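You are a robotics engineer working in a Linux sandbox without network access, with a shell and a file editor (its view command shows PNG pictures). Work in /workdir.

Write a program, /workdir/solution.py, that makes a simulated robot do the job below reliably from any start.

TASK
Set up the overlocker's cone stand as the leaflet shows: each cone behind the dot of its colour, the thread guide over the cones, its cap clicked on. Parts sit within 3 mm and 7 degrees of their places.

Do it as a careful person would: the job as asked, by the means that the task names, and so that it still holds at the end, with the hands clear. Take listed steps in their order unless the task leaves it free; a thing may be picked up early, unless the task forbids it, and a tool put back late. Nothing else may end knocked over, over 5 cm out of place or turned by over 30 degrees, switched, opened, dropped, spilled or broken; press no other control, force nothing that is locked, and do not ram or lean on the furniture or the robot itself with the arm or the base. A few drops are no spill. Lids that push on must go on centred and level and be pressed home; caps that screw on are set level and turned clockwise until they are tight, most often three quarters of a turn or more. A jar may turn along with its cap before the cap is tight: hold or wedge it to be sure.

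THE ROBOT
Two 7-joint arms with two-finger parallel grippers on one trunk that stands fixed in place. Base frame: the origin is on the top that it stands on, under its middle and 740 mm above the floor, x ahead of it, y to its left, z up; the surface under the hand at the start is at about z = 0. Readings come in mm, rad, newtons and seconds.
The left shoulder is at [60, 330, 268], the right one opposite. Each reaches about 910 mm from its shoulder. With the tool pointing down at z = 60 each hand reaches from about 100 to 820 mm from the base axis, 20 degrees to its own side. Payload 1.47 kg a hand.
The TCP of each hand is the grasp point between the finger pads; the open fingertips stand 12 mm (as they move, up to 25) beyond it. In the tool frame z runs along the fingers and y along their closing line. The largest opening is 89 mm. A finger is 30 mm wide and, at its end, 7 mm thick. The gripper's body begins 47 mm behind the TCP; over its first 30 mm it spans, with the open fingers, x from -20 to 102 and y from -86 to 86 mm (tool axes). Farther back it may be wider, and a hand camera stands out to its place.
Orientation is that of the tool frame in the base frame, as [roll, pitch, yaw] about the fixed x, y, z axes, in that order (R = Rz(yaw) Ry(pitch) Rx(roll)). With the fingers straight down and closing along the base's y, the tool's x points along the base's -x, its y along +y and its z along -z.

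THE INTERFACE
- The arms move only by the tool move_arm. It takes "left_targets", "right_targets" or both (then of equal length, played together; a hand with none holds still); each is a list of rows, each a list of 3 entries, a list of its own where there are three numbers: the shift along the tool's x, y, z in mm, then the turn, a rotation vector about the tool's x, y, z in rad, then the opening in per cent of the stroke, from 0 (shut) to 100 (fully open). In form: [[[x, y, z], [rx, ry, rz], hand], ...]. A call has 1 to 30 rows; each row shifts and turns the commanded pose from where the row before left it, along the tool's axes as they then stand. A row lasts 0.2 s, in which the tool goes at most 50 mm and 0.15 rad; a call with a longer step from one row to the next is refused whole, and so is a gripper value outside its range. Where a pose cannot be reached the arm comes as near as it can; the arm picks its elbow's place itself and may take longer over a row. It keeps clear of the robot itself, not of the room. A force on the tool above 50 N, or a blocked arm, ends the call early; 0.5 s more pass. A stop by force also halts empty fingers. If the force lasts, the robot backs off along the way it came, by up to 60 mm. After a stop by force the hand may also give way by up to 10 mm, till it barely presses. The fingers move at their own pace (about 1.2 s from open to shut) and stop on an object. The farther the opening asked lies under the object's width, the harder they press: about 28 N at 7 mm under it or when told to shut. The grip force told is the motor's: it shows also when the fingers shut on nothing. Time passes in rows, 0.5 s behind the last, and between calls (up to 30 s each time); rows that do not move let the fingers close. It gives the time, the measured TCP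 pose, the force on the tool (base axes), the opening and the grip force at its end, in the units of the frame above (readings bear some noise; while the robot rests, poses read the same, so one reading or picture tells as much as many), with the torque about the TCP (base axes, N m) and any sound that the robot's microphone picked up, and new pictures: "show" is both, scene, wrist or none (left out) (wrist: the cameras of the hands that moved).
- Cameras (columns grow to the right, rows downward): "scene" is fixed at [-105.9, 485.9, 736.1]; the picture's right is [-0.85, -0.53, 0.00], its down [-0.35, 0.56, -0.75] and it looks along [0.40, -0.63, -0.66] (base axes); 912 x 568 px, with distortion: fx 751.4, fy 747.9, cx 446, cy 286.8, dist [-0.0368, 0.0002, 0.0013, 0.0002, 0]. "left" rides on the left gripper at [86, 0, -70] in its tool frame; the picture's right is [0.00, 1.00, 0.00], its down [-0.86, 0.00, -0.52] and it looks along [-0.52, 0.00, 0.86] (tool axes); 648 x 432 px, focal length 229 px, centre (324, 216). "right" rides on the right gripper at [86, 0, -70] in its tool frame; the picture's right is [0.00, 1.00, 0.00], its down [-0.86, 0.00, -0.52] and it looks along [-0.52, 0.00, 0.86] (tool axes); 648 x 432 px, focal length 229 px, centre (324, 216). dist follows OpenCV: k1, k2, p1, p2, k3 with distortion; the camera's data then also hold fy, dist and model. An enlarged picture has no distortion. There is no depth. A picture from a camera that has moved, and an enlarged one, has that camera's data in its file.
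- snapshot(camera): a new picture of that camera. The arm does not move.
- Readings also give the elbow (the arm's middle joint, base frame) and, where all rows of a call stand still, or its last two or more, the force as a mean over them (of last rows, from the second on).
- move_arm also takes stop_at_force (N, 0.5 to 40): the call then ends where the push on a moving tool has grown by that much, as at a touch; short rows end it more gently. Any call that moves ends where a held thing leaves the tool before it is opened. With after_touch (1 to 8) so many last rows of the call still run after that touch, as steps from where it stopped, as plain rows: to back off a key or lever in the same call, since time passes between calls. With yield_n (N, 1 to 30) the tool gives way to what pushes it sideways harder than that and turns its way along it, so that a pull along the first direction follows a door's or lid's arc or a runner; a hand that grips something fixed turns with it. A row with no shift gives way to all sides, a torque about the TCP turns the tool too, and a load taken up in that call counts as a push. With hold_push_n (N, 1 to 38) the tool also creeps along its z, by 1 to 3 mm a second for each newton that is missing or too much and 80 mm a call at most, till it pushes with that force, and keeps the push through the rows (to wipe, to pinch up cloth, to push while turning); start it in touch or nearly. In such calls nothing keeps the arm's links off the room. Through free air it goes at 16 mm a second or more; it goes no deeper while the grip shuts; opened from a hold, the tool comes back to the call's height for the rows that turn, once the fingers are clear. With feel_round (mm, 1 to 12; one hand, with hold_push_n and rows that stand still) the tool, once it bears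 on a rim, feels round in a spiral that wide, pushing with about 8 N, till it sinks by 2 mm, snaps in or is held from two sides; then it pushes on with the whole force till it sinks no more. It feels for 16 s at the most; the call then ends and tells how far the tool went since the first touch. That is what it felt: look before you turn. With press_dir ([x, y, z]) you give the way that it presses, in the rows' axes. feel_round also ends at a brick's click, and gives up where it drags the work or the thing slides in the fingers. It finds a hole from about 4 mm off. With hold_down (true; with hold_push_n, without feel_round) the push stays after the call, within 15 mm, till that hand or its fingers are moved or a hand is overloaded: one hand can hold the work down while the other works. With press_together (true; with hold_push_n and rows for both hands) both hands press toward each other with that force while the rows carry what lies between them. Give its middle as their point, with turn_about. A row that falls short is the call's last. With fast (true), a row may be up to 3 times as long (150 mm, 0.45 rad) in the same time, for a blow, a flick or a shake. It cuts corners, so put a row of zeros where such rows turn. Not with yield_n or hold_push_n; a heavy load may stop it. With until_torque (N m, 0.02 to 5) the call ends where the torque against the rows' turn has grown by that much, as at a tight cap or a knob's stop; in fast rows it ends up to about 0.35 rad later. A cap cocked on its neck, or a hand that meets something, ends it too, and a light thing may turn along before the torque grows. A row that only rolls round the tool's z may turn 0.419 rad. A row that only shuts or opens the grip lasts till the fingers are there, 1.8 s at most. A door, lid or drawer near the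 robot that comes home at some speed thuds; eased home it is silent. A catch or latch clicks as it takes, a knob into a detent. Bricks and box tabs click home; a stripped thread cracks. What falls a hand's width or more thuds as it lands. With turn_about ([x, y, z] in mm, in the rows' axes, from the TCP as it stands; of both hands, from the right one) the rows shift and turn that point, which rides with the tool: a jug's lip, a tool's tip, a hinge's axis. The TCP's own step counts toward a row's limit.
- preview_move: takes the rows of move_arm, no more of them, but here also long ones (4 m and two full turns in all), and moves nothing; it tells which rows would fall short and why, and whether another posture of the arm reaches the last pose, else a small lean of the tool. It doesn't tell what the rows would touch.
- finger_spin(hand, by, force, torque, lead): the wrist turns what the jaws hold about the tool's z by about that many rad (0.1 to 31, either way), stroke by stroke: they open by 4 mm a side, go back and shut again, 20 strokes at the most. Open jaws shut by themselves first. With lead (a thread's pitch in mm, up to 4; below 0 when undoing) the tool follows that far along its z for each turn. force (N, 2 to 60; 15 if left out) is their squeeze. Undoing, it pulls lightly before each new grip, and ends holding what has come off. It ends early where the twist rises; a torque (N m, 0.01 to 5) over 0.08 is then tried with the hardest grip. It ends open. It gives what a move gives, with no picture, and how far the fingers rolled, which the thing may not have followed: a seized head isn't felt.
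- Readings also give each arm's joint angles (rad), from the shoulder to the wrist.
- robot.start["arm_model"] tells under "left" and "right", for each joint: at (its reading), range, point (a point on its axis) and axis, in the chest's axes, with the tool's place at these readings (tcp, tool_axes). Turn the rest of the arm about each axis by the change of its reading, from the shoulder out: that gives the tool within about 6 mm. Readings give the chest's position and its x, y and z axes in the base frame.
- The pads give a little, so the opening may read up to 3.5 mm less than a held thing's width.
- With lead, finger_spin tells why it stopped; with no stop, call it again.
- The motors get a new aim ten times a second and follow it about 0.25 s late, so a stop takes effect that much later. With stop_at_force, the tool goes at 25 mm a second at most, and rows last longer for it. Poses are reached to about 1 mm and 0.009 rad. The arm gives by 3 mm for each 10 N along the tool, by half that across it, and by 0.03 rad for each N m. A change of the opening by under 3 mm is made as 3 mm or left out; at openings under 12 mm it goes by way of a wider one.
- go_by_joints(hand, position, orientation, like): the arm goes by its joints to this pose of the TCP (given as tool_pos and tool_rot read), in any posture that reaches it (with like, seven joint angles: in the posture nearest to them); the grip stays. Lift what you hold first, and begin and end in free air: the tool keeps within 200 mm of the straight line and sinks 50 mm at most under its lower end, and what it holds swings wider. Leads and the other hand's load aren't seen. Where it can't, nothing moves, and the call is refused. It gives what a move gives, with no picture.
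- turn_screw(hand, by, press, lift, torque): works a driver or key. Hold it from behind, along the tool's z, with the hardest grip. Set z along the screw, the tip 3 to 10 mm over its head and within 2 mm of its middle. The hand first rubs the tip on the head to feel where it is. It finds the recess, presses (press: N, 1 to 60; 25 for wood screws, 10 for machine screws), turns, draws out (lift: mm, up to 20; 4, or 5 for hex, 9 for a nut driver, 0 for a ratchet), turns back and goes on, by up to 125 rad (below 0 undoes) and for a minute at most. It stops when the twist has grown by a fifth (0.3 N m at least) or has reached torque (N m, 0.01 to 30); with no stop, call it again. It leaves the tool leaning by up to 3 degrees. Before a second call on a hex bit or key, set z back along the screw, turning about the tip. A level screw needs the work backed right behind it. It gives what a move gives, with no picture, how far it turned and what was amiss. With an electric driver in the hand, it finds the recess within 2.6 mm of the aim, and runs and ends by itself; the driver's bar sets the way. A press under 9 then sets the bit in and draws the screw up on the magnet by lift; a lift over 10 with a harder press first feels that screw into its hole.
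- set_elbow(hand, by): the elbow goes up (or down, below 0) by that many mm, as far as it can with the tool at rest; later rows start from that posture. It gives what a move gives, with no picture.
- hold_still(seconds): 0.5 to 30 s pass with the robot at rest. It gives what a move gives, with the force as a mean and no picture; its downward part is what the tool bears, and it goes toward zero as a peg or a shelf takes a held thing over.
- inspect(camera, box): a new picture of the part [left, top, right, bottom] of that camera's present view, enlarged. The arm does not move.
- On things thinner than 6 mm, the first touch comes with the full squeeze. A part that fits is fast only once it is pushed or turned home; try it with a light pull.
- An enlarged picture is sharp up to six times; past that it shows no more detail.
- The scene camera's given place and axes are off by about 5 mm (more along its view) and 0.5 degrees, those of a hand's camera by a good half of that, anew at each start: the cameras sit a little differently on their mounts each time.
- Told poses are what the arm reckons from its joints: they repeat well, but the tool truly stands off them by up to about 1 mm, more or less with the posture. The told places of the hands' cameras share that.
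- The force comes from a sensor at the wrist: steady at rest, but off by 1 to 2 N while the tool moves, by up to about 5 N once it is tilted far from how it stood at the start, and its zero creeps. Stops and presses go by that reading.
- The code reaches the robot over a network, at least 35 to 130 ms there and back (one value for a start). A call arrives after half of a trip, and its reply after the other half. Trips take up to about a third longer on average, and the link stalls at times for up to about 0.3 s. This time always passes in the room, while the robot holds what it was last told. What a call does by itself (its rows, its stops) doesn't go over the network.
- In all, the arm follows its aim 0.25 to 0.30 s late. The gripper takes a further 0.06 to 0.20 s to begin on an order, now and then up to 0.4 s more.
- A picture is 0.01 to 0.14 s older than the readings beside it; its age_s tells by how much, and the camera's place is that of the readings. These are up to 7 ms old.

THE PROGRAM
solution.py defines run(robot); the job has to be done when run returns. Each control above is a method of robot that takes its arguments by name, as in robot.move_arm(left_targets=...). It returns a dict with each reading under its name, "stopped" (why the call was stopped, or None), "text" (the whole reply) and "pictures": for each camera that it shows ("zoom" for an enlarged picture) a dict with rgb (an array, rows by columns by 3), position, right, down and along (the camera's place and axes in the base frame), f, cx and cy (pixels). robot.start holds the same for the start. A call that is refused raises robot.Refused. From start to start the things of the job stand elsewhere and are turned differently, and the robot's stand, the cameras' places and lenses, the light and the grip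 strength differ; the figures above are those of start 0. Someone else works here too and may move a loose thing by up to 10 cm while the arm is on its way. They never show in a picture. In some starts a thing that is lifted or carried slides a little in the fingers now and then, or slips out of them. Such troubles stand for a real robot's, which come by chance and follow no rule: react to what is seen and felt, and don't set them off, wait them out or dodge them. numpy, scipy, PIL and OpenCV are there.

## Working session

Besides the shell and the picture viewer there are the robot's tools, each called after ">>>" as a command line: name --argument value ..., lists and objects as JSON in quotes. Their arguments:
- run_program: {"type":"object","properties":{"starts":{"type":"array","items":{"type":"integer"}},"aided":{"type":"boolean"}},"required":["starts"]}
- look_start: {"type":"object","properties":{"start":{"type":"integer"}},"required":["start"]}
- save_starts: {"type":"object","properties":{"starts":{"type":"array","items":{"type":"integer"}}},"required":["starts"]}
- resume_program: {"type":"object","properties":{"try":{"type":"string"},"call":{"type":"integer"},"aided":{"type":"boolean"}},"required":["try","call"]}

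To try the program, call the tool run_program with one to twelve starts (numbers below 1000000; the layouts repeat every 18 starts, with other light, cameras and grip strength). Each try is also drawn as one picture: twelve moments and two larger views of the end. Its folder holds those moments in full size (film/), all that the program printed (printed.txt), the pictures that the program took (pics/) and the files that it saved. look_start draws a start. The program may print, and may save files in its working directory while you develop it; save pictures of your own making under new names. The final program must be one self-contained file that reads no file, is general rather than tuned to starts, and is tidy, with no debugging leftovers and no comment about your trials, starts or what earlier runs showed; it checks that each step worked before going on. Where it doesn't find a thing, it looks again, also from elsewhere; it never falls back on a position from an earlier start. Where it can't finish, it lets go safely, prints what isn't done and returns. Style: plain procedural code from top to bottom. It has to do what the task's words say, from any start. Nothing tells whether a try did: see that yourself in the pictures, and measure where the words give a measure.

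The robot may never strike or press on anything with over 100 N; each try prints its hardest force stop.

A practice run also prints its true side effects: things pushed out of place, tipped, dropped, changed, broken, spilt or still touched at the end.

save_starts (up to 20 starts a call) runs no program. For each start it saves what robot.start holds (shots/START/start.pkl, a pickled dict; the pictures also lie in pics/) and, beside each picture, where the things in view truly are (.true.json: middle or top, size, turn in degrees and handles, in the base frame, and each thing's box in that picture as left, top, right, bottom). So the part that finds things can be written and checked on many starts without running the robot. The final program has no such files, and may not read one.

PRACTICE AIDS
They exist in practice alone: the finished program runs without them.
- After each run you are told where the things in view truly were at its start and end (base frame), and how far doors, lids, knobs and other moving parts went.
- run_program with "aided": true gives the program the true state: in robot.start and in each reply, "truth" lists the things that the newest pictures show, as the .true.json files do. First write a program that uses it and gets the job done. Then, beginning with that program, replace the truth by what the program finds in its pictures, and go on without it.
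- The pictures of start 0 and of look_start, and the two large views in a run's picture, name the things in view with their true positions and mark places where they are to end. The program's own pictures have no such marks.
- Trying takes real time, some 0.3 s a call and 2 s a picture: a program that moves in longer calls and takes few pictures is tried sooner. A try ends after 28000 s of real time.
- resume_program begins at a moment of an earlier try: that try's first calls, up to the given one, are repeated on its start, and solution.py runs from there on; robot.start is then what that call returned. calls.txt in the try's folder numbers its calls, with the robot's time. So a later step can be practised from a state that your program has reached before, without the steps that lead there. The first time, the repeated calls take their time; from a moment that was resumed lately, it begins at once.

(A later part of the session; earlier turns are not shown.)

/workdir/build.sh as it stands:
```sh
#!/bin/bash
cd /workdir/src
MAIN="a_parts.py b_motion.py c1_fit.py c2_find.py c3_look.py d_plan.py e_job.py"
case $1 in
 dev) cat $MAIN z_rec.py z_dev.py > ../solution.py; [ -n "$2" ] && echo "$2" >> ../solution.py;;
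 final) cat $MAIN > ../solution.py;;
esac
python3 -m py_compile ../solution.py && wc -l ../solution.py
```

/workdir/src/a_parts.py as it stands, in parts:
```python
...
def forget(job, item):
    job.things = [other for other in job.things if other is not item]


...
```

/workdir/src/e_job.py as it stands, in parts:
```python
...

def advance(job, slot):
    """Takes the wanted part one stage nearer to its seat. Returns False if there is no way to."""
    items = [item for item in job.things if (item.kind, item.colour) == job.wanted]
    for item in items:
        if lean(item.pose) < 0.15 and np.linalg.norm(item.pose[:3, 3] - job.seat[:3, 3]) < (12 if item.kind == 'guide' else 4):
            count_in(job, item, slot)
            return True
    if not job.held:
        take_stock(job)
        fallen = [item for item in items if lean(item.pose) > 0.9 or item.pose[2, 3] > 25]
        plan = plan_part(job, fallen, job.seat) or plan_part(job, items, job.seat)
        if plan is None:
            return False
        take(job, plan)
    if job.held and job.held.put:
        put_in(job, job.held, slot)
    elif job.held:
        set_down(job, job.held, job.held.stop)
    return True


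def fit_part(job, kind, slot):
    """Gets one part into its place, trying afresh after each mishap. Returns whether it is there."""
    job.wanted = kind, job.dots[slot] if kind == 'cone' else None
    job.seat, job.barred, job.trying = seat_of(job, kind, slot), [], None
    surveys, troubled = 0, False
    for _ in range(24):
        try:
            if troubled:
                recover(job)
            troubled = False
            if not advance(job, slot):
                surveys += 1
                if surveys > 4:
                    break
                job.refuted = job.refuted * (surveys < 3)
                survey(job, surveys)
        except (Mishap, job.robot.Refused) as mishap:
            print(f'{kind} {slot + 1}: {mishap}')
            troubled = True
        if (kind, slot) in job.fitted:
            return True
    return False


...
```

View /workdir/tmp/m.png

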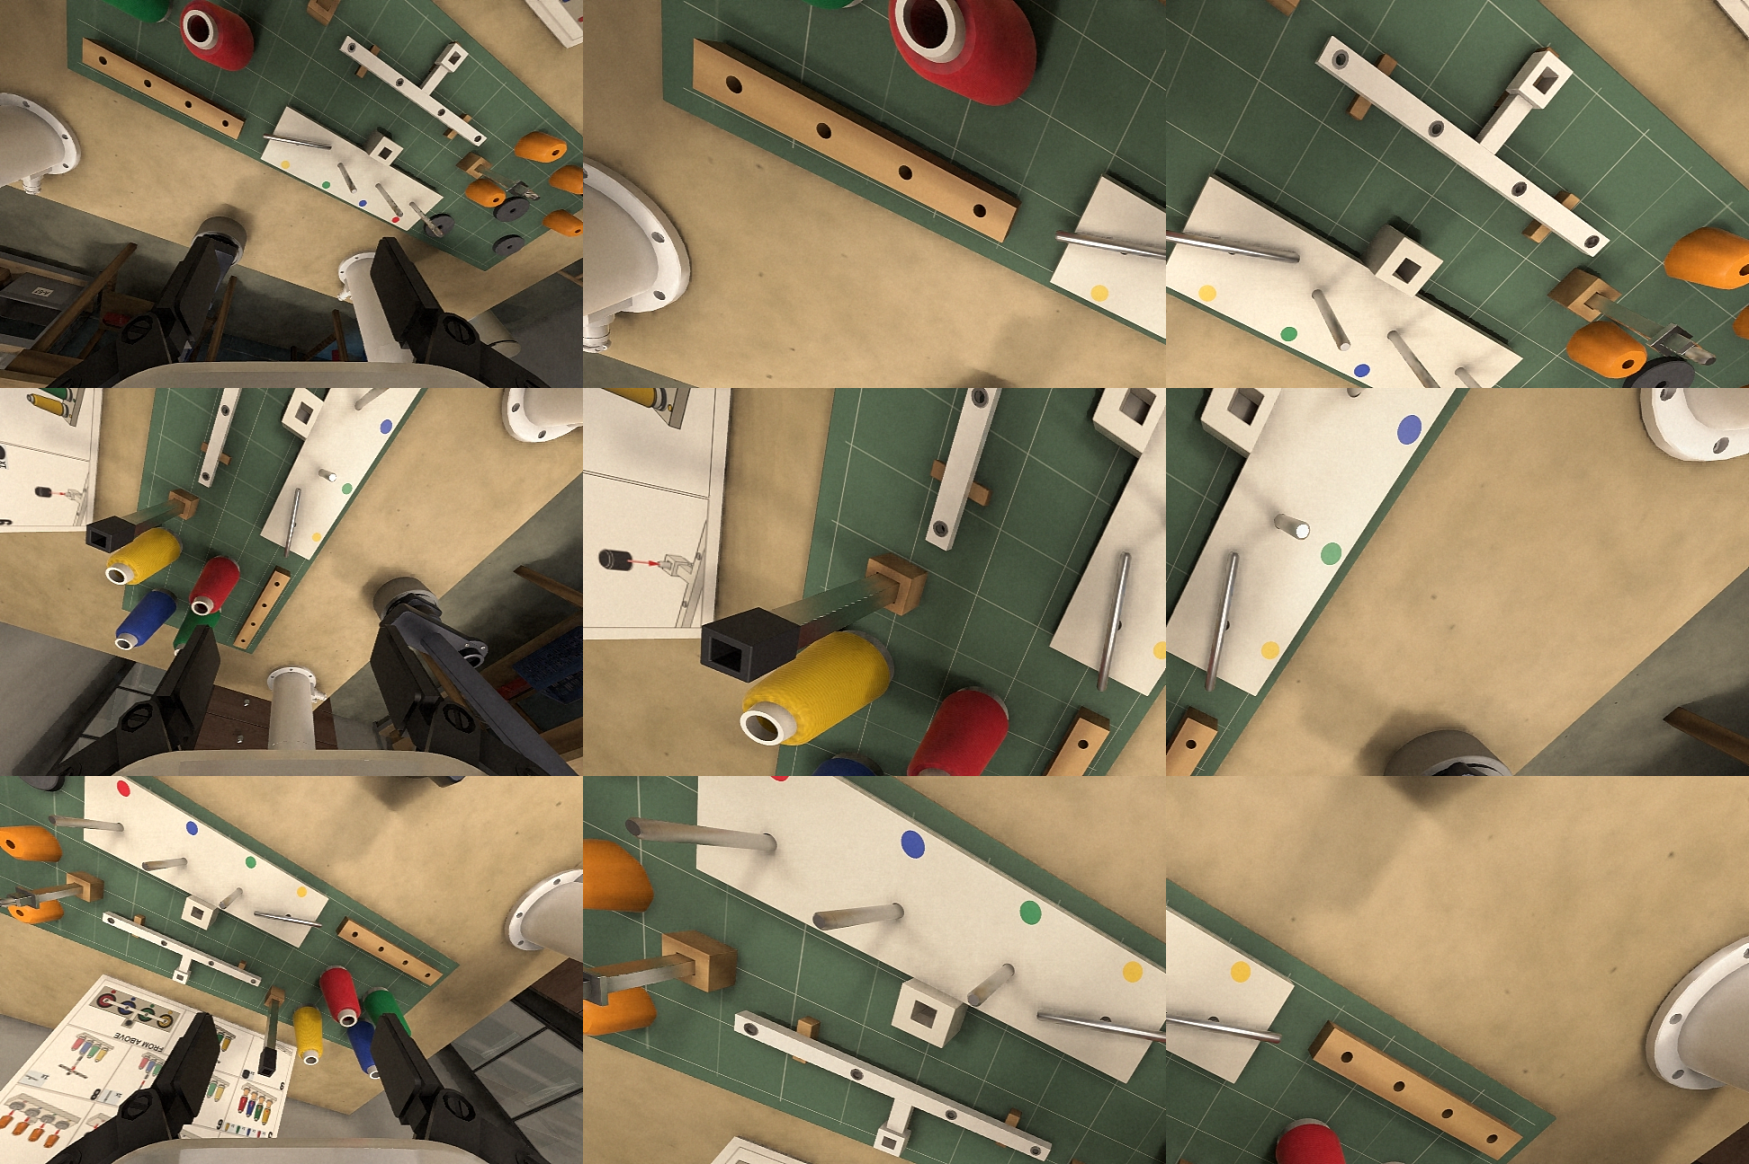

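```bash
cd /workdir && cat dev/vis.py tmp/t12.py | head -90; cat dev/exp_drop.py | head -60; ls runs/020_start3 | head -20
```

```text
"""offline harness"""
import pickle,glob,os,sys,time,numpy as np,cv2
from types import SimpleNamespace as NS
np.set_printoptions(precision=2,suppress=True,linewidth=200)
for f in ['a_parts','b_motion']+sorted(os.path.basename(p)[:-3] for p in glob.glob('/workdir/src/c[0-9]_*.py')):
    exec(compile(open(f'/workdir/src/{f}.py').read(),f,'exec'),globals())
NAMES={'spool pin':'pin','felt cushion':'felt','cone holder':'holder','thick mast':'thick mast','thin mast':'thin mast','thread guide':'guide','mast cap':'cap'}
def new_job():
    return NS(mounts={h:np.eye(4) for h in SHOULDERS},things=[],built=[],held=None,now={},whites={})
def load(d,job=None,sel=None):
    job=job or new_job(); R=pickle.load(open(d+'/rec.pkl','rb')); V=[]
    for i,r in enumerate(R):
        if sel and not sel(i,r): V.append(None); continue
        h=r['hand']; T=r['tool']
        job.now={h+'_tool_pos':T[:3,3],h+'_tool_rot':Rotation.from_matrix(T[:3,:3]).as_euler('xyz'),h+'_grip_width':r['w']}
        v=view_of(job,h,{'pictures':{h:dict(r['pic'],rgb=cv2.imread(f'{d}/p{i:03d}.png')[...,::-1].copy())}}); v.r=r; v.i=i; v.tool=T; V.append(v)
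    return job,V
def kind_of(t): return NAMES.get(t['name'],'cone' if 'overlock cone' in t['name'] else None)
def layout(V):
    pins=[t['centre'] for v in V[:29] if v for t in v.r['truth'] if t['name']=='spool pin' and abs(t['centre'][2]-59)<1]
    x=pins[0][0]; y=[p[1] for p in pins]; y0=min((0,50,100,150,200,300),key=lambda d:sum(min(abs(v-d-17-52*k) for k in range(4)) for v in set(y))+0*d)
    return x,y0
def draw(view,items,others=[],img=None,col=(0,255,255),z=1):
    img=cv2.resize(view.rgb[...,::-1].copy(),None,fx=z,fy=z) if img is None else img
    for it in items:
        p,_=outline(view,it,[o for o in others if o is not it])
        for u in (project(view,p)[0]+.5)*z-.5: cv2.circle(img,tuple(int(round(x*16)) for x in u),12,col,-1,cv2.LINE_AA,4)
    return img
def sheet(ims,cols,scale=1,out='/workdir/tmp/m.png'):
    ims=[cv2.resize(im,(int(648*scale),int(432*scale)),interpolation=cv2.INTER_AREA) for im in ims]
    while len(ims)%cols: ims.append(ims[0]*0)
    cv2.imwrite(out,np.vstack([np.hstack(ims[i:i+cols]) for i in range(0,len(ims),cols)]))
def label(im,s): cv2.putText(im,s,(5,22),0,0.7,(255,0,255),2); return im
def calibrated(d,verbose=False):
    job,V=load(d); x,y0=layout(V); true=shift(x+25,y0-200,9); job.true=true
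    job.plate=thing('plate',true); job.mat=shift(x+97.5,y0-200,9); job.mat_size=np.array([265.,870])
    job.built=[job.plate,thing('rack',shift(x,y0+95,9)),thing('block',shift(x+175,y0-35,9)),thing('block',shift(x+125,y0-355,9))]
    for h in SHOULDERS:
        cal=[v for v in V[:29] if v.r['tag'] in('cal','survey') and v.hand==h]
        calibrate(job,h,cal); m=job.mounts[h]; p=job.plate.pose
        for v in V:
            if v.hand==h and not any(v is c for c in cal): v.camera=v.camera@m
        if verbose:
            E=[]
            for v in cal:
                q=thing('plate',p); s=fit([v],q,[],p,(2,2,2,.002,.002,.005),(5,5,0)); E.append([*(inverse(p)@q.pose)[:3,3],s])
            print(d[5:],h,len(cal),'mount',m[:3,3],(Rotation.from_matrix(m[:3,:3]).as_rotvec()*1e3).round(1),'plate',(inverse(true)@p)[:2,3],'%.1f'%(heading(p)*1e3),'rms',np.std(E,0)[:3],'s %.2f'%np.min(E,0)[3],flush=True)
    job.plate.pose=true
    return job,V
RUNS=sorted(glob.glob('runs/014_*')+glob.glob('runs/018_*'))
def cached(d):
    f='tmp/cal_'+d.split('/')[-1]+'.pkl'
    if not os.path.exists(f):
        job,V=calibrated(d); pickle.dump(job,open(f,'wb')); return job,V
    job=pickle.load(open(f,'rb')); return load(d,job)
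def truth_things(job,v):
    out=[]
    for t in v.r['truth']:
        kind=kind_of(t)
        if not kind: continue
        c=np.array(t['centre']); R=np.eye(4)
        if t['tilt']>3:
            q=moved(inverse(job.mat),[c])[0,:2]; k=np.argmax(np.abs(q)-job.mat_size/2); dd=np.zeros(2); dd[k]=np.sign(q[k])
            R=turn(z=np.arctan2(dd[1],dd[0]))@turn(y=np.radians(t['tilt']))
        o=thing(kind,shift(*c)@R@shift(23 if kind=='guide' else 0,0,-HANDLING[kind].height/2),t['name'].split()[0] if kind=='cone' else None); o.tilt=t['tilt']; o.centre=c; out.append(o)
    return out
def old(name,job):
    r=pickle.load(open(f'runs/{name}.pkl','rb')); job.now=r['r']
    h=min(SHOULDERS,key=lambda h:np.linalg.norm(np.array(r['r'][h+'_tool_pos'])-r['position']))
    v=view_of(job,h,{'pictures':{h:r}}); v.tool=tool_pose(job,h); return v

def prepared(d):
    job,V=cached(d); x,y0=layout(V)
    job.whites={h:white_in([v for v in V[:15] if v.hand==h and v.r['tag']=='survey']) for h in SHOULDERS}
    al={}
    for v in V[:15][::-1]:
        for t in truth_things(job,v):
            if not any(o.kind==t.kind and apart(o.pose,t.pose)<15 for o in al.values()): al[len(al)]=t
    TT=list(al.values())
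    for k,T in (('thick mast',shift(x+175,y0-35,9)),('thin mast',shift(x+125,y0-355,9)),('guide',shift(x+205,y0-200,21))):
        if not any(t.kind==k for t in TT): TT.append(thing(k,T))
    job.built=[thing('mat',job.mat@shift(3.3,0,-9))]+[thing(b.kind,b.pose) for b in job.built]; job.refuted=[]; job.clutter=np.zeros((0,3)); job.wanted=job.seat=None; job.plate=job.built[1]; job.table=table_in(job,[v for v in V[:15] if v.r['tag']=='survey'])
    return job,V,TT
def mid(it): return moved(it.pose,CORNERS[it.kind].mean(0))

def take_stock(job): pass
import sys; sys.path.insert(0,'dev')
exec(open('dev/vis.py').read())
exec(compile(open('src/d_plan.py').read(),'d','exec'))
cur=[None]
"""Sets up the overlocker's cone stand in the order of its leaflet.

Every part goes through the same round: find it with a hand camera, measure it from close by,
take it, measure it in the fingers, measure its seat, ease it in by feel, and look at the result.
Lengths are in mm and angles in rad. A pose is a 4 x 4 matrix in the base frame; a part's own
frame has its origin in the middle of its foot and z along its axis.
"""
from types import SimpleNamespace

import cv2
import numpy as np
from scipy.optimize import least_squares
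from scipy.spatial.transform import Rotation


class Mishap(Exception):
    """A move or a check went wrong; the step is taken up again from a fresh look."""


# ---------------------------------------------------------------- poses

def shift(x=0.0, y=0.0, z=0.0):
    pose = np.eye(4)
    pose[:3, 3] = x, y, z
    return pose


def turn(x=0.0, y=0.0, z=0.0):
    pose = np.eye(4)
    pose[:3, :3] = cv2.Rodrigues(np.array([x, y, z], float))[0]
    return pose


def inverse(pose):
    return np.linalg.inv(pose)


def moved(pose, points):
    return np.asarray(points, float) @ pose[:3, :3].T + pose[:3, 3]


def unit(vector):
    return vector / (np.linalg.norm(vector, axis=-1, keepdims=True) + 1e-9)


def wrapped(angle):
    return (angle + np.pi) % (2 * np.pi) - np.pi


def apart(one, other):
    """The level distance between two poses."""
    return np.linalg.norm(one[:2, 3] - other[:2, 3])


def lean(pose):
    return np.arccos(np.clip(pose[2, 2], -1, 1))


def heading(pose):
    return np.arctan2(-pose[0, 1], pose[1, 1])
calls.txt
film
film.png
log.txt
p000.png
p001.png
p002.png
p003.png
p004.png
p005.png
p006.png
p007.png
p008.png
p009.png
p010.png
p011.png
p012.png
p013.png
p014.png
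p015.png
```

```bash
cd /workdir && python3 - <<'E'
def sub(f,a,b):
    s=open('src/'+f).read(); assert s.count(a)==1,(f,a,s.count(a)); open('src/'+f,'w').write(s.replace(a,b))
sub('e_job.py',"""                job.refuted = job.refuted * (surveys < 3)
""","""                for item in like_things(job):
                    forget(job, item)
                    job.refuted.append(item)
                job.refuted = job.refuted * (surveys != 3)
""")
sub('e_job.py',"""    items = [item for item in job.things if (item.kind, item.colour) == job.wanted]
""","""    items = like_things(job)
""")
sub('e_job.py',"""def advance(job, slot):""","""def like_things(job):
    return [item for item in job.things if (item.kind, item.colour) == job.wanted]


def advance(job, slot):""")
E
./build.sh dev
```

```text
1585 ../solution.py
```

>>> run_program --starts '[54,55,56,57,58,59,60,62]'

```text
start 54: the program ran to its end; ended at 738 s after 526 calls; force stops 0; side effects: none; picture: runs/022_start54/film.png
truly, at the start (base frame, mm): spool pin middle [182.0, 173.0, 59.0], turned -90.0 degrees; felt cushion middle [29.0, -429.0, 5.0], turned -20.0 degrees; cone holder middle [282.0, -415.0, 28.0], turned -90.0 degrees; yellow overlock cone middle [372.0, 45.0, 65.0], turned -90.0 degrees; spool pin middle [182.0, 121.0, 59.0], turned -90.0 degrees; cone holder middle [327.0, -611.0, 28.0], turned -95.0 degrees; green overlock cone middle [272.0, 145.0, 65.0], turned -90.0 degrees; spool pin middle [182.0, 69.0, 59.0], turned -90.0 degrees; felt cushion middle [235.0, -604.0, 14.0], turned -71.0 degrees; cone holder middle [353.0, -419.0, 28.0], turned -76.0 degrees; blue overlock cone middle [372.0, 145.0, 65.0], turned -90.0 degrees; spool pin middle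 [182.0, 17.0, 59.0], turned -90.0 degrees; felt cushion middle [282.0, -503.0, 14.0], turned -90.0 degrees; cone holder middle [350.0, -526.0, 28.0], turned -109.0 degrees; red overlock cone middle [272.0, 45.0, 65.0], turned -90.0 degrees; thick mast middle [357.0, -35.0, 92.0], turned -90.0 degrees
truly, at the end (base frame, mm): spool pin middle [207.0, -86.0, 63.0], turned -160.0 degrees; felt cushion middle [207.0, -162.0, 36.0], turned -123.0 degrees; cone holder middle [207.0, -162.0, 60.0], turned -30.0 degrees; yellow overlock cone middle [372.0, 45.0, 65.0], turned -90.0 degrees; spool pin middle [207.0, -162.0, 63.0], turned -111.0 degrees; felt cushion middle [207.0, -86.0, 36.0], turned -65.0 degrees; cone holder middle [208.0, -314.0, 60.0], turned -65.0 degrees; green overlock cone middle [272.0, 145.0, 65.0], turned -90.0 degrees; spool pin middle [207.0, -238.0, 63.0], turned 110.0 degrees; felt cushion middle [207.0, -314.0, 36.0], turned 174.0 degrees; cone holder middle [353.0, -419.0, 28.0], turned -76.0 degrees; blue overlock cone middle [372.0, 145.0, 65.0], turned -90.0 degrees; spool pin middle [207.0, -314.0, 63.0], turned -92.0 degrees; felt cushion middle [207.0, -237.0, 36.0], turned -160.0 degrees; cone holder middle [208.0, -237.0, 60.0], turned -109.0 degrees; red overlock cone middle [272.0, 45.0, 65.0], turned -90.0 degrees

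start 55: the program ran to its end; ended at 562 s after 394 calls; force stops 0; side effects: none; picture: runs/022_start55/film.png
truly, at the start (base frame, mm): spool pin middle [182.0, 173.0, 59.0], turned -90.0 degrees; cone holder middle [282.0, -415.0, 28.0], turned -90.0 degrees; yellow overlock cone middle [372.0, 45.0, 65.0], turned -90.0 degrees; spool pin middle [182.0, 121.0, 59.0], turned -90.0 degrees; felt cushion middle [190.0, -503.0, 14.0], turned -90.0 degrees; cone holder middle [276.0, -621.0, 28.0], turned -75.0 degrees; green overlock cone middle [272.0, 145.0, 65.0], turned -90.0 degrees; spool pin middle [182.0, 69.0, 59.0], turned -90.0 degrees; cone holder middle [390.0, -382.0, 28.0], turned -23.0 degrees; blue overlock cone middle [383.0, 143.0, 65.0], turned -63.0 degrees; spool pin middle [182.0, 17.0, 59.0], turned -90.0 degrees; felt cushion middle [314.0, -515.0, 14.0], turned 109.0 degrees; cone holder middle [414.0, -514.0, 28.0], turned -49.0 degrees; red overlock cone middle [272.0, 45.0, 65.0], turned -90.0 degrees; thick mast middle [357.0, -35.0, 92.0], turned -90.0 degrees; thin mast middle [307.0, -355.0, 66.0], turned -90.0 degrees
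truly, at the end (base frame, mm): spool pin middle [207.0, -86.0, 63.0], turned -170.0 degrees; felt cushion middle [208.0, -162.0, 36.0], turned -133.0 degrees; cone holder middle [282.0, -415.0, 28.0], turned -90.0 degrees; yellow overlock cone middle [372.0, 45.0, 65.0], turned -90.0 degrees; spool pin middle [207.0, -162.0, 63.0], turned -111.0 degrees; felt cushion middle [207.0, -313.0, 36.0], turned 131.0 degrees; cone holder middle [208.0, -314.0, 60.0], turned 55.0 degrees; green overlock cone middle [272.0, 145.0, 65.0], turned -90.0 degrees; spool pin middle [207.0, -238.0, 63.0], turned 110.0 degrees; felt cushion middle [207.0, -85.0, 36.0], turned 31.0 degrees; cone holder middle [390.0, -382.0, 28.0], turned -23.0 degrees; blue overlock cone middle [383.0, 143.0, 65.0], turned -63.0 degrees; spool pin middle [207.0, -314.0, 63.0], turned -100.0 degrees; felt cushion middle [207.0, -238.0, 36.0], turned 18.0 degrees; cone holder middle [414.0, -514.0, 28.0], turned -49.0 degrees; red overlock cone middle [272.0, 45.0, 65.0], turned -90.0 degrees

start 56: the program ran to its end; ended at 904 s after 646 calls; force stops 0; side effects: none; picture: runs/022_start56/film.png
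truly, at the start (base frame, mm): spool pin middle [232.0, 323.0, 59.0], turned -90.0 degrees; felt cushion middle [201.0, -264.0, 14.0], turned -123.0 degrees; cone holder middle [332.0, -265.0, 28.0], turned -90.0 degrees; yellow overlock cone middle [422.0, 195.0, 65.0], turned -90.0 degrees; spool pin middle [232.0, 271.0, 59.0], turned -90.0 degrees; felt cushion middle [71.0, -427.0, 5.0], turned -59.0 degrees; cone holder middle [347.0, -450.0, 28.0], turned 148.0 degrees; green overlock cone middle [307.0, 289.0, 65.0], turned -173.0 degrees; spool pin middle [232.0, 219.0, 59.0], turned -90.0 degrees; felt cushion middle [260.0, -462.0, 14.0], turned 77.0 degrees; cone holder middle [401.0, -283.0, 28.0], turned -123.0 degrees; blue overlock cone middle [422.0, 295.0, 65.0], turned -90.0 degrees; spool pin middle [232.0, 167.0, 59.0], turned -90.0 degrees; felt cushion middle [332.0, -353.0, 14.0], turned -90.0 degrees; cone holder middle [468.0, -299.0, 28.0], turned 89.0 degrees; red overlock cone middle [322.0, 195.0, 65.0], turned -90.0 degrees
truly, at the end (base frame, mm): spool pin middle [257.0, 64.0, 63.0], turned -130.0 degrees; felt cushion middle [257.0, -13.0, 36.0], turned 161.0 degrees; cone holder middle [332.0, -265.0, 28.0], turned -90.0 degrees; yellow overlock cone middle [422.0, 195.0, 65.0], turned -90.0 degrees; spool pin middle [257.0, -12.0, 63.0], turned 150.0 degrees; felt cushion middle [257.0, 63.0, 36.0], turned 102.0 degrees; cone holder middle [257.0, -164.0, 60.0], turned -143.0 degrees; green overlock cone middle [307.0, 289.0, 65.0], turned -173.0 degrees; spool pin middle [257.0, -89.0, 63.0], turned -101.0 degrees; felt cushion middle [257.0, -88.0, 36.0], turned 137.0 degrees; cone holder middle [401.0, -283.0, 28.0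], turned -123.0 degrees; blue overlock cone middle [422.0, 295.0, 65.0], turned -90.0 degrees; spool pin middle [257.0, -164.0, 63.0], turned -119.0 degrees; felt cushion middle [257.0, -164.0, 36.0], turned -48.0 degrees; cone holder middle [257.0, -89.0, 60.0], turned 159.0 degrees; red overlock cone middle [322.0, 195.0, 65.0], turned -90.0 degrees

start 57: the program ran to its end; ended at 624 s after 459 calls; force stops 0; side effects: none; picture: runs/022_start57/film.png
truly, at the start (base frame, mm): spool pin middle [232.0, 173.0, 59.0], turned -90.0 degrees; felt cushion middle [253.0, -477.0, 14.0], turned -4.0 degrees; cone holder middle [326.0, -431.0, 28.0], turned -76.0 degrees; yellow overlock cone middle [422.0, 45.0, 65.0], turned -90.0 degrees; spool pin middle [232.0, 121.0, 59.0], turned -90.0 degrees; cone holder middle [332.0, -591.0, 28.0], turned -90.0 degrees; green overlock cone middle [322.0, 145.0, 65.0], turned -90.0 degrees; spool pin middle [232.0, 69.0, 59.0], turned -90.0 degrees; cone holder middle [404.0, -428.0, 28.0], turned 45.0 degrees; blue overlock cone middle [422.0, 145.0, 65.0], turned -90.0 degrees; spool pin middle [232.0, 17.0, 59.0], turned -90.0 degrees; felt cushion middle [332.0, -503.0, 14.0], turned -90.0 degrees; cone holder middle [400.0, -528.0, 28.0], turned -68.0 degrees; red overlock cone middle [322.0, 45.0, 65.0], turned -90.0 degrees; thick mast middle [407.0, -35.0, 92.0], turned -90.0 degrees; thin mast middle [357.0, -355.0, 66.0], turned -90.0 degrees
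truly, at the end (base frame, mm): spool pin middle [257.0, -162.0, 63.0], turned -90.0 degrees; felt cushion middle [257.0, -237.0, 36.0], turned 35.0 degrees; cone holder middle [258.0, -162.0, 60.0], turned -6.0 degrees; yellow overlock cone middle [422.0, 45.0, 65.0], turned -90.0 degrees; spool pin middle [257.0, -86.0, 63.0], turned -159.0 degrees; felt cushion middle [257.0, -86.0, 36.0], turned -159.0 degrees; cone holder middle [257.0, -314.0, 60.0], turned -30.0 degrees; spool pin middle [257.0, -238.0, 63.0], turned 120.0 degrees; felt cushion middle [257.0, -315.0, 36.0], turned -133.0 degrees; cone holder middle [404.0, -428.0, 28.0], turned 45.0 degrees; blue overlock cone middle [422.0, 145.0, 65.0], turned -90.0 degrees; spool pin middle [257.0, -314.0, 63.0], turned -120.0 degrees; felt cushion middle [257.0, -162.0, 36.0], turned -79.0 degrees; cone holder middle [257.0, -238.0, 60.0], turned -78.0 degrees; red overlock cone middle [322.0, 45.0, 65.0], turned -90.0 degrees; thick mast middle [407.0, -35.0, 92.0], turned -90.0 degrees

start 58: the program ran to its end; ended at 516 s after 376 calls; force stops 0; side effects: none; picture: runs/022_start58/film.png
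truly, at the start (base frame, mm): spool pin middle [232.0, 173.0, 59.0], turned -90.0 degrees; felt cushion middle [235.0, -445.0, 14.0], turned 106.0 degrees; cone holder middle [329.0, -436.0, 28.0], turned 113.0 degrees; yellow overlock cone middle [422.0, 45.0, 65.0], turned -90.0 degrees; spool pin middle [232.0, 121.0, 59.0], turned -90.0 degrees; cone holder middle [371.0, -597.0, 28.0], turned -26.0 degrees; green overlock cone middle [322.0, 145.0, 65.0], turned -90.0 degrees; spool pin middle [232.0, 69.0, 59.0], turned -90.0 degrees; felt cushion middle [251.0, -528.0, 14.0], turned -153.0 degrees; cone holder middle [406.0, -438.0, 28.0], turned -163.0 degrees; blue overlock cone middle [422.0, 145.0, 65.0], turned -90.0 degrees; spool pin middle [232.0, 17.0, 59.0], turned -90.0 degrees; felt cushion middle [346.0, -510.0, 14.0], turned 15.0 degrees; cone holder middle [484.0, -617.0, 25.0], turned -88.0 degrees; red overlock cone middle [322.0, 45.0, 65.0], turned -90.0 degrees; thick mast middle [407.0, -35.0, 92.0], turned -90.0 degrees
truly, at the end (base frame, mm): spool pin middle [257.0, -86.0, 63.0], turned -89.0 degrees; felt cushion middle [257.0, -237.0, 36.0], turned 116.0 degrees; cone holder middle [257.0, -313.0, 60.0], turned 173.0 degrees; yellow overlock cone middle [422.0, 45.0, 65.0], turned -90.0 degrees; spool pin middle [257.0, -162.0, 63.0], turned -90.0 degrees; felt cushion middle [257.0, -86.0, 36.0], turned -102.0 degrees; cone holder middle [258.0, -237.0, 60.0], turned 34.0 degrees; spool pin middle [258.0, -236.0, 63.0], turned 121.0 degrees; felt cushion middle [257.0, -313.0, 36.0], turned -12.0 degrees; cone holder middle [406.0, -438.0, 28.0], turned -163.0 degrees; blue overlock cone middle [422.0, 145.0, 65.0], turned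 -90.0 degrees; spool pin middle [257.0, -314.0, 63.0], turned -120.0 degrees; felt cushion middle [257.0, -161.0, 36.0], turned 65.0 degrees; cone holder middle [484.0, -617.0, 25.0], turned -87.0 degrees; red overlock cone middle [322.0, 45.0, 65.0], turned -90.0 degrees; thick mast middle [407.0, -35.0, 92.0], turned -90.0 degrees

start 59: the program ran to its end; ended at 763 s after 459 calls; force stops 0; side effects: none; picture: runs/022_start59/film.png
truly, at the start (base frame, mm): spool pin middle [232.0, 173.0, 59.0], turned -90.0 degrees; cone holder middle [312.0, -435.0, 28.0], turned 71.0 degrees; yellow overlock cone middle [408.0, 34.0, 65.0], turned -123.0 degrees; spool pin middle [232.0, 121.0, 59.0], turned -90.0 degrees; felt cushion middle [239.0, -612.0, 14.0], turned 158.0 degrees; cone holder middle [332.0, -591.0, 28.0], turned -90.0 degrees; green overlock cone middle [322.0, 145.0, 65.0], turned -90.0 degrees; spool pin middle [232.0, 69.0, 59.0], turned -90.0 degrees; felt cushion middle [37.0, -570.0, 5.0], turned 167.0 degrees; cone holder middle [424.0, -391.0, 28.0], turned 176.0 degrees; blue overlock cone middle [437.0, 136.0, 65.0], turned 14.0 degrees; spool pin middle [232.0, 17.0, 59.0], turned -90.0 degrees; felt cushion middle [350.0, -523.0, 14.0], turned -77.0 degrees; cone holder middle [415.0, -639.0, 26.0], turned 83.0 degrees; red overlock cone middle [322.0, 45.0, 65.0], turned -90.0 degrees; thick mast middle [407.0, -35.0, 92.0], turned -90.0 degrees
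truly, at the end (base frame, mm): spool pin middle [257.0, -86.0, 63.0], turned -89.0 degrees; felt cushion middle [257.0, -86.0, 36.0], turned -163.0 degrees; cone holder middle [257.0, -239.0, 60.0], turned 71.0 degrees; yellow overlock cone middle [408.0, 34.0, 65.0], turned -123.0 degrees; spool pin middle [257.0, -162.0, 63.0], turned -116.0 degrees; felt cushion middle [257.0, -313.0, 36.0], turned -115.0 degrees; cone holder middle [257.0, -314.0, 60.0], turned 20.0 degrees; green overlock cone middle [322.0, 145.0, 65.0], turned -90.0 degrees; spool pin middle [257.0, -239.0, 63.0], turned -99.0 degrees; felt cushion middle [257.0, -162.0, 36.0], turned -22.0 degrees; cone holder middle [424.0, -391.0, 28.0], turned 176.0 degrees; blue overlock cone middle [437.0, 136.0, 65.0], turned 14.0 degrees; spool pin middle [257.0, -314.0, 63.0], turned -119.0 degrees; felt cushion middle [258.0, -238.0, 36.0], turned 43.0 degrees; cone holder middle [415.0, -639.0, 26.0], turned 82.0 degrees; red overlock cone middle [322.0, 45.0, 65.0], turned -90.0 degrees

start 60: the program ran to its end; ended at 825 s after 484 calls; force stops 0; side effects: none; picture: runs/022_start60/film.png
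truly, at the start (base frame, mm): spool pin middle [232.0, 373.0, 59.0], turned -90.0 degrees; felt cushion middle [111.0, -203.0, 5.0], turned -23.0 degrees; cone holder middle [377.0, -218.0, 28.0], turned 78.0 degrees; yellow overlock cone middle [422.0, 245.0, 65.0], turned -90.0 degrees; spool pin middle [232.0, 321.0, 59.0], turned -90.0 degrees; felt cushion middle [240.0, -303.0, 14.0], turned -90.0 degrees; cone holder middle [350.0, -329.0, 28.0], turned -143.0 degrees; green overlock cone middle [322.0, 345.0, 65.0], turned -90.0 degrees; spool pin middle [232.0, 269.0, 59.0], turned -90.0 degrees; felt cushion middle [272.0, -425.0, 14.0], turned -118.0 degrees; cone holder middle [441.0, -209.0, 28.0], turned -94.0 degrees; blue overlock cone middle [436.0, 333.0, 65.0], turned 116.0 degrees; spool pin middle [232.0, 217.0, 59.0], turned -90.0 degrees; felt cushion middle [479.0, -372.0, 12.0], turned 89.0 degrees; cone holder middle [424.0, -303.0, 28.0], turned -90.0 degrees; red overlock cone middle [322.0, 245.0, 65.0], turned -90.0 degrees
truly, at the end (base frame, mm): spool pin middle [257.0, -38.0, 63.0], turned -130.0 degrees; felt cushion middle [256.0, 114.0, 36.0], turned -94.0 degrees; cone holder middle [377.0, -218.0, 28.0], turned 78.0 degrees; yellow overlock cone middle [422.0, 245.0, 65.0], turned -90.0 degrees; spool pin middle [257.0, 114.0, 63.0], turned -81.0 degrees; felt cushion middle [256.0, 38.0, 36.0], turned -79.0 degrees; cone holder middle [258.0, -113.0, 60.0], turned 117.0 degrees; green overlock cone middle [322.0, 345.0, 65.0], turned -90.0 degrees; spool pin middle [257.0, 38.0, 63.0], turned -100.0 degrees; felt cushion middle [257.0, -39.0, 36.0], turned 15.0 degrees; cone holder middle [441.0, -209.0, 28.0], turned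 -94.0 degrees; blue overlock cone middle [436.0, 333.0, 65.0], turned 116.0 degrees; spool pin middle [258.0, -113.0, 63.0], turned -119.0 degrees; felt cushion middle [257.0, -114.0, 36.0], turned 28.0 degrees; cone holder middle [257.0, -38.0, 60.0], turned 61.0 degrees; red overlock cone middle [322.0, 245.0, 65.0], turned -90.0 degrees

start 62: the program ran to its end; ended at 442 s after 313 calls; force stops 0; side effects: none; picture: runs/022_start62/film.png
truly, at the start (base frame, mm): spool pin middle [232.0, 173.0, 59.0], turned -90.0 degrees; felt cushion middle [212.0, -398.0, 14.0], turned 100.0 degrees; cone holder middle [332.0, -415.0, 28.0], turned -90.0 degrees; yellow overlock cone middle [426.0, 68.0, 65.0], turned 77.0 degrees; spool pin middle [232.0, 121.0, 59.0], turned -90.0 degrees; felt cushion middle [210.0, -503.0, 14.0], turned -120.0 degrees; cone holder middle [348.0, -584.0, 28.0], turned 98.0 degrees; green overlock cone middle [322.0, 145.0, 65.0], turned -90.0 degrees; spool pin middle [232.0, 69.0, 59.0], turned -90.0 degrees; cone holder middle [417.0, -378.0, 28.0], turned -61.0 degrees; blue overlock cone middle [422.0, 145.0, 65.0], turned -90.0 degrees; spool pin middle [232.0, 17.0, 59.0], turned -90.0 degrees; felt cushion middle [327.0, -489.0, 14.0], turned 48.0 degrees; cone holder middle [487.0, -519.0, 24.0], turned -23.0 degrees; red overlock cone middle [322.0, 45.0, 65.0], turned -90.0 degrees; thick mast middle [407.0, -35.0, 92.0], turned -90.0 degrees
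truly, at the end (base frame, mm): spool pin middle [257.0, -86.0, 63.0], turned -90.0 degrees; felt cushion middle [256.0, -161.0, 36.0], turned 161.0 degrees; cone holder middle [332.0, -415.0, 28.0], turned -90.0 degrees; yellow overlock cone middle [426.0, 68.0, 65.0], turned 77.0 degrees; spool pin middle [257.0, -162.0, 63.0], turned -90.0 degrees; felt cushion middle [257.0, -314.0, 36.0], turned 31.0 degrees; cone holder middle [348.0, -584.0, 28.0], turned 98.0 degrees; green overlock cone middle [322.0, 145.0, 65.0], turned -90.0 degrees; spool pin middle [257.0, -238.0, 63.0], turned 121.0 degrees; felt cushion middle [257.0, -85.0, 36.0], turned 173.0 degrees; cone holder middle [417.0, -378.0, 28.0], turned -61.0 degrees; blue overlock cone middle [422.0, 145.0, 65.0], turned -90.0 degrees; spool pin middle [257.0, -314.0, 63.0], turned -120.0 degrees; felt cushion middle [257.0, -238.0, 36.0], turned 8.0 degrees; cone holder middle [487.0, -519.0, 24.0], turned -23.0 degrees; red overlock cone middle [322.0, 45.0, 65.0], turned -90.0 degrees
```

```bash
cd /workdir; for s in 54 55 62 58; do echo "=== $s"; grep -v '^   #' runs/022_start$s/log.txt | grep -v REFUSED | awk '/== holder 0/{p=1} p' | cut -c1-200 | tail -42; done
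```

```text
=== 54
  v076 look_again [1s] -holder(353,-418,32) s0.36 +holder(353,-418,32) s0.36
 take holder(353,-418,32) s0.36 right cost 8 flip True put toollean 0.00 pitch -0.00
  v077 look_again [1s] -holder(353,-418,32) s0.36 +holder(353,-417,32) s0.37
 take holder(353,-417,32) s0.37 right cost 8 flip True put toollean 0.00 pitch -0.00
  v078 look_again [1s] -holder(353,-417,32) s0.37 +holder(353,-418,32) s0.34
 take holder(353,-418,32) s0.34 right cost 8 flip True put toollean 0.00 pitch -0.00
  v079 look_again [1s] -holder(353,-418,32) s0.34 +holder(353,-417,32) s0.36
 take holder(353,-417,32) s0.36 right cost 8 flip True put toollean 0.00 pitch -0.00
  v080 look_again [1s] -holder(353,-417,32) s0.36 +holder(353,-417,32) s0.37
 take holder(353,-417,32) s0.37 right cost 8 flip True put toollean 0.00 pitch -0.00
  v081 look_again [1s] -holder(353,-417,32) s0.37 +holder(353,-418,32) s0.35
 take holder(353,-418,32) s0.35 right cost 8 flip True put toollean 0.00 pitch -0.00
  v082 look_again [1s] -holder(353,-418,32) s0.35 +holder(353,-418,32) s0.36
 take holder(353,-418,32) s0.36 right cost 8 flip True put toollean 0.00 pitch -0.00
  v083 look_again [1s] -holder(353,-418,32) s0.36 +holder(353,-418,32) s0.37
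 take holder(353,-418,32) s0.37 right cost 8 flip True put toollean 0.00 pitch -0.00
  v084 look_again [1s] -holder(353,-418,32) s0.37 +holder(353,-417,32) s0.36
 take holder(353,-417,32) s0.36 right cost 8 flip True put toollean 0.00 pitch -0.00
  v085 look_again [1s] -holder(353,-417,32) s0.36 +holder(353,-418,32) s0.36
 take holder(353,-418,32) s0.36 right cost 8 flip True put toollean 0.00 pitch -0.00
  v086 look_again [1s] -holder(353,-418,32) s0.36 +holder(353,-417,32) s0.36
 take holder(353,-417,32) s0.36 right cost 8 flip True put toollean 0.00 pitch -0.00
  v087 look_again [1s] -holder(353,-417,32) s0.36 +holder(353,-418,32) s0.36
 take holder(353,-418,32) s0.36 right cost 8 flip True put toollean 0.00 pitch -0.00
  v088 look_again [1s] -holder(353,-418,32) s0.36 +holder(353,-417,32) s0.36
 take holder(353,-417,32) s0.36 right cost 8 flip True put toollean 0.00 pitch -0.00
  v089 look_again [1s] -holder(353,-417,32) s0.36 +holder(353,-417,32) s0.37
 take holder(353,-417,32) s0.37 right cost 8 flip True put toollean 0.00 pitch -0.00
  v090 look_again [1s] -holder(353,-417,32) s0.37 +holder(353,-418,32) s0.35
 take holder(353,-418,32) s0.35 right cost 8 flip True put toollean 0.00 pitch -0.00
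  v091 look_again [1s] -holder(353,-418,32) s0.35 +holder(353,-418,32) s0.36
 take holder(353,-418,32) s0.36 right cost 8 flip True put toollean 0.00 pitch -0.00
  v092 look_again [1s] -holder(353,-418,32) s0.36 +holder(353,-418,32) s0.36
 take holder(353,-418,32) s0.36 right cost 8 flip True put toollean 0.00 pitch -0.00
  v093 look_again [1s] -holder(353,-418,32) s0.36 +holder(353,-417,32) s0.37
 take holder(353,-417,32) s0.37 right cost 8 flip True put toollean 0.00 pitch -0.00
  v094 look_again [1s] -holder(353,-417,32) s0.37 +holder(353,-418,32) s0.36
 take holder(353,-418,32) s0.36 right cost 8 flip True put toollean 0.00 pitch -0.00
  v095 look_again [0s] -holder(353,-418,32) s0.36 +holder(353,-418,32) s0.37
 take holder(353,-418,32) s0.37 right cost 8 flip True put toollean 0.00 pitch -0.00
  v096 look_again [1s] -holder(353,-418,32) s0.37 +holder(353,-418,32) s0.37
Not done: holder 4, cone 1, cone 2, cone 3, cone 4, thick mast 1, thin mast 1, guide 1, cap 1
=== 55
== holder 0 real 510 cpu 58
 take holder(275,-620,34) s0.62 right cost 7 flip True put toollean 0.00 pitch -0.00
  v047 look_again [1s] -holder(275,-620,34) s0.62 +holder(274,-620,33) s0.31
 take holder(274,-620,33) s0.31 right cost 7 flip True put toollean 0.00 pitch -0.00
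  v048 look_again [1s] -holder(274,-620,33) s0.31 +holder(282,-623,27) L1.69 s0.34
 take holder(282,-623,27) L1.69 s0.34 right cost 87 flip False stop [ 282.5 -526.5   10.7] L0.0 toollean 0.64 pitch 1.05
  v049 look_again [0s] 
  v050 measure_loose [1s] holder(277,-622,33) s0.64 d [18.6 -3.4 22. ] r [ -73.7 -156.7   65.4] True
 take holder(277,-622,33) s0.64 right cost 12 flip True put toollean 0.00 pitch -0.00
  v051 look_again [0s] 
  v052 measure_loose [0s] holder(275,-620,33) s0.69 d [-1.2  2.2  0.1] r [ 0.1 -0.2  0. ] True
  v053 measure_grip [0s] d [ 0.7 -0.3 -1.4] r [-0.   0.6  0. ] s0.76
  v054 measure_seat [0s] d [-1.4  0.2 -0. ] r [-0.1  0.1 -0.2] s['0.65', '0.54']
holder 1: the right arm fell short
holder 1: the right arm fell short
holder 1: the right arm fell short
holder 1: the right arm fell short
holder 1: the right arm fell short
holder 1: the right arm fell short
holder 1: the right arm fell short
holder 1: the right arm fell short
holder 1: the right arm fell short
holder 1: the right arm fell short
holder 1: the right arm fell short
holder 1: the right arm fell short
holder 1: the right arm fell short
holder 1: the right arm fell short
holder 1: the right arm fell short
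holder 1: the right arm fell short
holder 1: the right arm fell short
holder 1: the right arm fell short
holder 1: the right arm fell short
holder 1: the right arm fell short
holder 1: the right arm fell short
standing clear: the right arm fell short
standing clear: the right arm fell short
standing clear: the right arm fell short
Not done: holder 1, holder 2, holder 3, holder 4, cone 1, cone 2, cone 3, cone 4, thick mast 1, thin mast 1, guide 1, cap 1
=== 62
  v048 look_again [1s] -holder(347,-584,32) s0.38 +holder(347,-584,32) s0.38
 take holder(347,-584,32) s0.38 right cost 7 flip True put toollean 0.00 pitch -0.00
  v049 look_again [1s] -holder(347,-584,32) s0.38 +holder(347,-584,32) s0.38
 take holder(347,-584,32) s0.38 right cost 7 flip True put toollean 0.00 pitch -0.00
  v050 look_again [1s] -holder(347,-584,32) s0.38 +holder(347,-584,32) s0.37
 take holder(347,-584,32) s0.37 right cost 7 flip True put toollean 0.00 pitch -0.00
  v051 look_again [1s] -holder(347,-584,32) s0.37 +holder(347,-584,32) s0.38
 take holder(347,-584,32) s0.38 right cost 7 flip True put toollean 0.00 pitch -0.00
  v052 look_again [1s] -holder(347,-584,32) s0.38 +holder(347,-584,32) s0.38
 take holder(347,-584,32) s0.38 right cost 7 flip True put toollean 0.00 pitch -0.00
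  v053 look_again [1s] -holder(347,-584,32) s0.38 +holder(347,-584,32) s0.38
 take holder(347,-584,32) s0.38 right cost 7 flip True put toollean 0.00 pitch -0.00
  v054 look_again [1s] -holder(347,-584,32) s0.38 +holder(347,-584,32) s0.38
 take holder(347,-584,32) s0.38 right cost 7 flip True put toollean 0.00 pitch -0.00
  v055 look_again [1s] -holder(347,-584,32) s0.38 +holder(347,-584,32) s0.38
 take holder(347,-584,32) s0.38 right cost 7 flip True put toollean 0.00 pitch -0.00
  v056 look_again [1s] -holder(347,-584,32) s0.38 +holder(347,-584,32) s0.38
 take holder(347,-584,32) s0.38 right cost 7 flip True put toollean 0.00 pitch -0.00
  v057 look_again [1s] -holder(347,-584,32) s0.38 +holder(347,-584,32) s0.38
 take holder(347,-584,32) s0.38 right cost 7 flip True put toollean 0.00 pitch -0.00
  v058 look_again [1s] -holder(347,-584,32) s0.38 +holder(347,-584,32) s0.38
 take holder(347,-584,32) s0.38 right cost 7 flip True put toollean 0.00 pitch -0.00
  v059 look_again [1s] -holder(347,-584,32) s0.38 +holder(347,-584,32) s0.37
 take holder(347,-584,32) s0.37 right cost 7 flip True put toollean 0.00 pitch -0.00
  v060 look_again [1s] -holder(347,-584,32) s0.37 +holder(347,-584,32) s0.38
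 take holder(347,-584,32) s0.38 right cost 7 flip True put toollean 0.00 pitch -0.00
  v061 look_again [1s] -holder(347,-584,32) s0.38 +holder(347,-584,32) s0.38
 take holder(347,-584,32) s0.38 right cost 7 flip True put toollean 0.00 pitch -0.00
  v062 look_again [1s] -holder(347,-584,32) s0.38 +holder(347,-584,32) s0.38
 take holder(347,-584,32) s0.38 right cost 7 flip True put toollean 0.00 pitch -0.00
  v063 look_again [1s] -holder(347,-584,32) s0.38 +holder(347,-584,32) s0.38
 take holder(347,-584,32) s0.38 right cost 7 flip True put toollean 0.00 pitch -0.00
  v064 look_again [1s] -holder(347,-584,32) s0.38 +holder(347,-584,32) s0.38
 take holder(347,-584,32) s0.38 right cost 7 flip True put toollean 0.00 pitch -0.00
  v065 look_again [1s] -holder(347,-584,32) s0.38 +holder(347,-584,32) s0.38
 take holder(347,-584,32) s0.38 right cost 7 flip True put toollean 0.00 pitch -0.00
  v066 look_again [1s] -holder(347,-584,32) s0.38 +holder(347,-584,32) s0.38
 take holder(347,-584,32) s0.38 right cost 7 flip True put toollean 0.00 pitch -0.00
  v067 look_again [1s] -holder(347,-584,32) s0.38 +holder(347,-584,32) s0.38
 take holder(347,-584,32) s0.38 right cost 7 flip True put toollean 0.00 pitch -0.00
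  v068 look_again [1s] -holder(347,-584,32) s0.38 +holder(347,-584,32) s0.38
Not done: holder 1, holder 2, holder 3, holder 4, cone 1, cone 2, cone 3, cone 4, thick mast 1, thin mast 1, guide 1, cap 1
=== 58
  v061 look_again [1s] -holder(406,-436,32) s0.40 +holder(406,-436,32) s0.40
 take holder(406,-436,32) s0.40 right cost 7 flip True put toollean 0.00 pitch -0.00
  v062 look_again [1s] -holder(406,-436,32) s0.40 +holder(406,-436,32) s0.40
 take holder(406,-436,32) s0.40 right cost 7 flip True put toollean 0.00 pitch -0.00
  v063 look_again [1s] -holder(406,-436,32) s0.40 +holder(405,-436,32) s0.40
 take holder(405,-436,32) s0.40 right cost 7 flip True put toollean 0.00 pitch -0.00
  v064 look_again [1s] -holder(405,-436,32) s0.40 +holder(405,-436,32) s0.41
 take holder(405,-436,32) s0.41 right cost 7 flip True put toollean 0.00 pitch -0.00
  v065 look_again [1s] -holder(405,-436,32) s0.41 +holder(406,-436,32) s0.41
 take holder(406,-436,32) s0.41 right cost 7 flip True put toollean 0.00 pitch -0.00
  v066 look_again [1s] -holder(406,-436,32) s0.41 +holder(405,-436,32) s0.39
 take holder(405,-436,32) s0.39 right cost 7 flip True put toollean 0.00 pitch -0.00
  v067 look_again [1s] -holder(405,-436,32) s0.39 +holder(405,-436,32) s0.40
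 take holder(405,-436,32) s0.40 right cost 7 flip True put toollean 0.00 pitch -0.00
  v068 look_again [1s] -holder(405,-436,32) s0.40 +holder(406,-436,32) s0.40
 take holder(406,-436,32) s0.40 right cost 7 flip True put toollean 0.00 pitch -0.00
  v069 look_again [1s] -holder(406,-436,32) s0.40 +holder(405,-436,32) s0.40
 take holder(405,-436,32) s0.40 right cost 7 flip True put toollean 0.00 pitch -0.00
  v070 look_again [1s] -holder(405,-436,32) s0.40 +holder(406,-436,32) s0.40
 take holder(406,-436,32) s0.40 right cost 7 flip True put toollean 0.00 pitch -0.00
  v071 look_again [1s] -holder(406,-436,32) s0.40 +holder(406,-436,32) s0.40
 take holder(406,-436,32) s0.40 right cost 7 flip True put toollean 0.00 pitch -0.00
  v072 look_again [1s] -holder(406,-436,32) s0.40 +holder(405,-436,32) s0.40
 take holder(405,-436,32) s0.40 right cost 7 flip True put toollean 0.00 pitch -0.00
  v073 look_again [1s] -holder(405,-436,32) s0.40 +holder(406,-436,32) s0.40
 take holder(406,-436,32) s0.40 right cost 7 flip True put toollean 0.00 pitch -0.00
  v074 look_again [1s] -holder(406,-436,32) s0.40 +holder(406,-436,32) s0.41
 take holder(406,-436,32) s0.41 right cost 7 flip True put toollean 0.00 pitch -0.00
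  v075 look_again [1s] -holder(406,-436,32) s0.41 +holder(405,-436,32) s0.41
 take holder(405,-436,32) s0.41 right cost 7 flip True put toollean 0.00 pitch -0.00
  v076 look_again [1s] -holder(405,-436,32) s0.41 +holder(406,-436,32) s0.41
 take holder(406,-436,32) s0.41 right cost 7 flip True put toollean 0.00 pitch -0.00
  v077 look_again [1s] -holder(406,-436,32) s0.41 +holder(406,-436,32) s0.40
 take holder(406,-436,32) s0.40 right cost 7 flip True put toollean 0.00 pitch -0.00
  v078 look_again [1s] -holder(406,-436,32) s0.40 +holder(405,-436,32) s0.40
 take holder(405,-436,32) s0.40 right cost 7 flip True put toollean 0.00 pitch -0.00
  v079 look_again [1s] -holder(405,-436,32) s0.40 +holder(406,-436,32) s0.40
 take holder(406,-436,32) s0.40 right cost 7 flip True put toollean 0.00 pitch -0.00
  v080 look_again [1s] -holder(406,-436,32) s0.40 +holder(406,-436,32) s0.41
 take holder(406,-436,32) s0.41 right cost 7 flip True put toollean 0.00 pitch -0.00
  v081 look_again [1s] -holder(406,-436,32) s0.41 +holder(405,-436,32) s0.41
Not done: holder 3, holder 4, cone 1, cone 2, cone 3, cone 4, thick mast 1, thin mast 1, guide 1, cap 1
```

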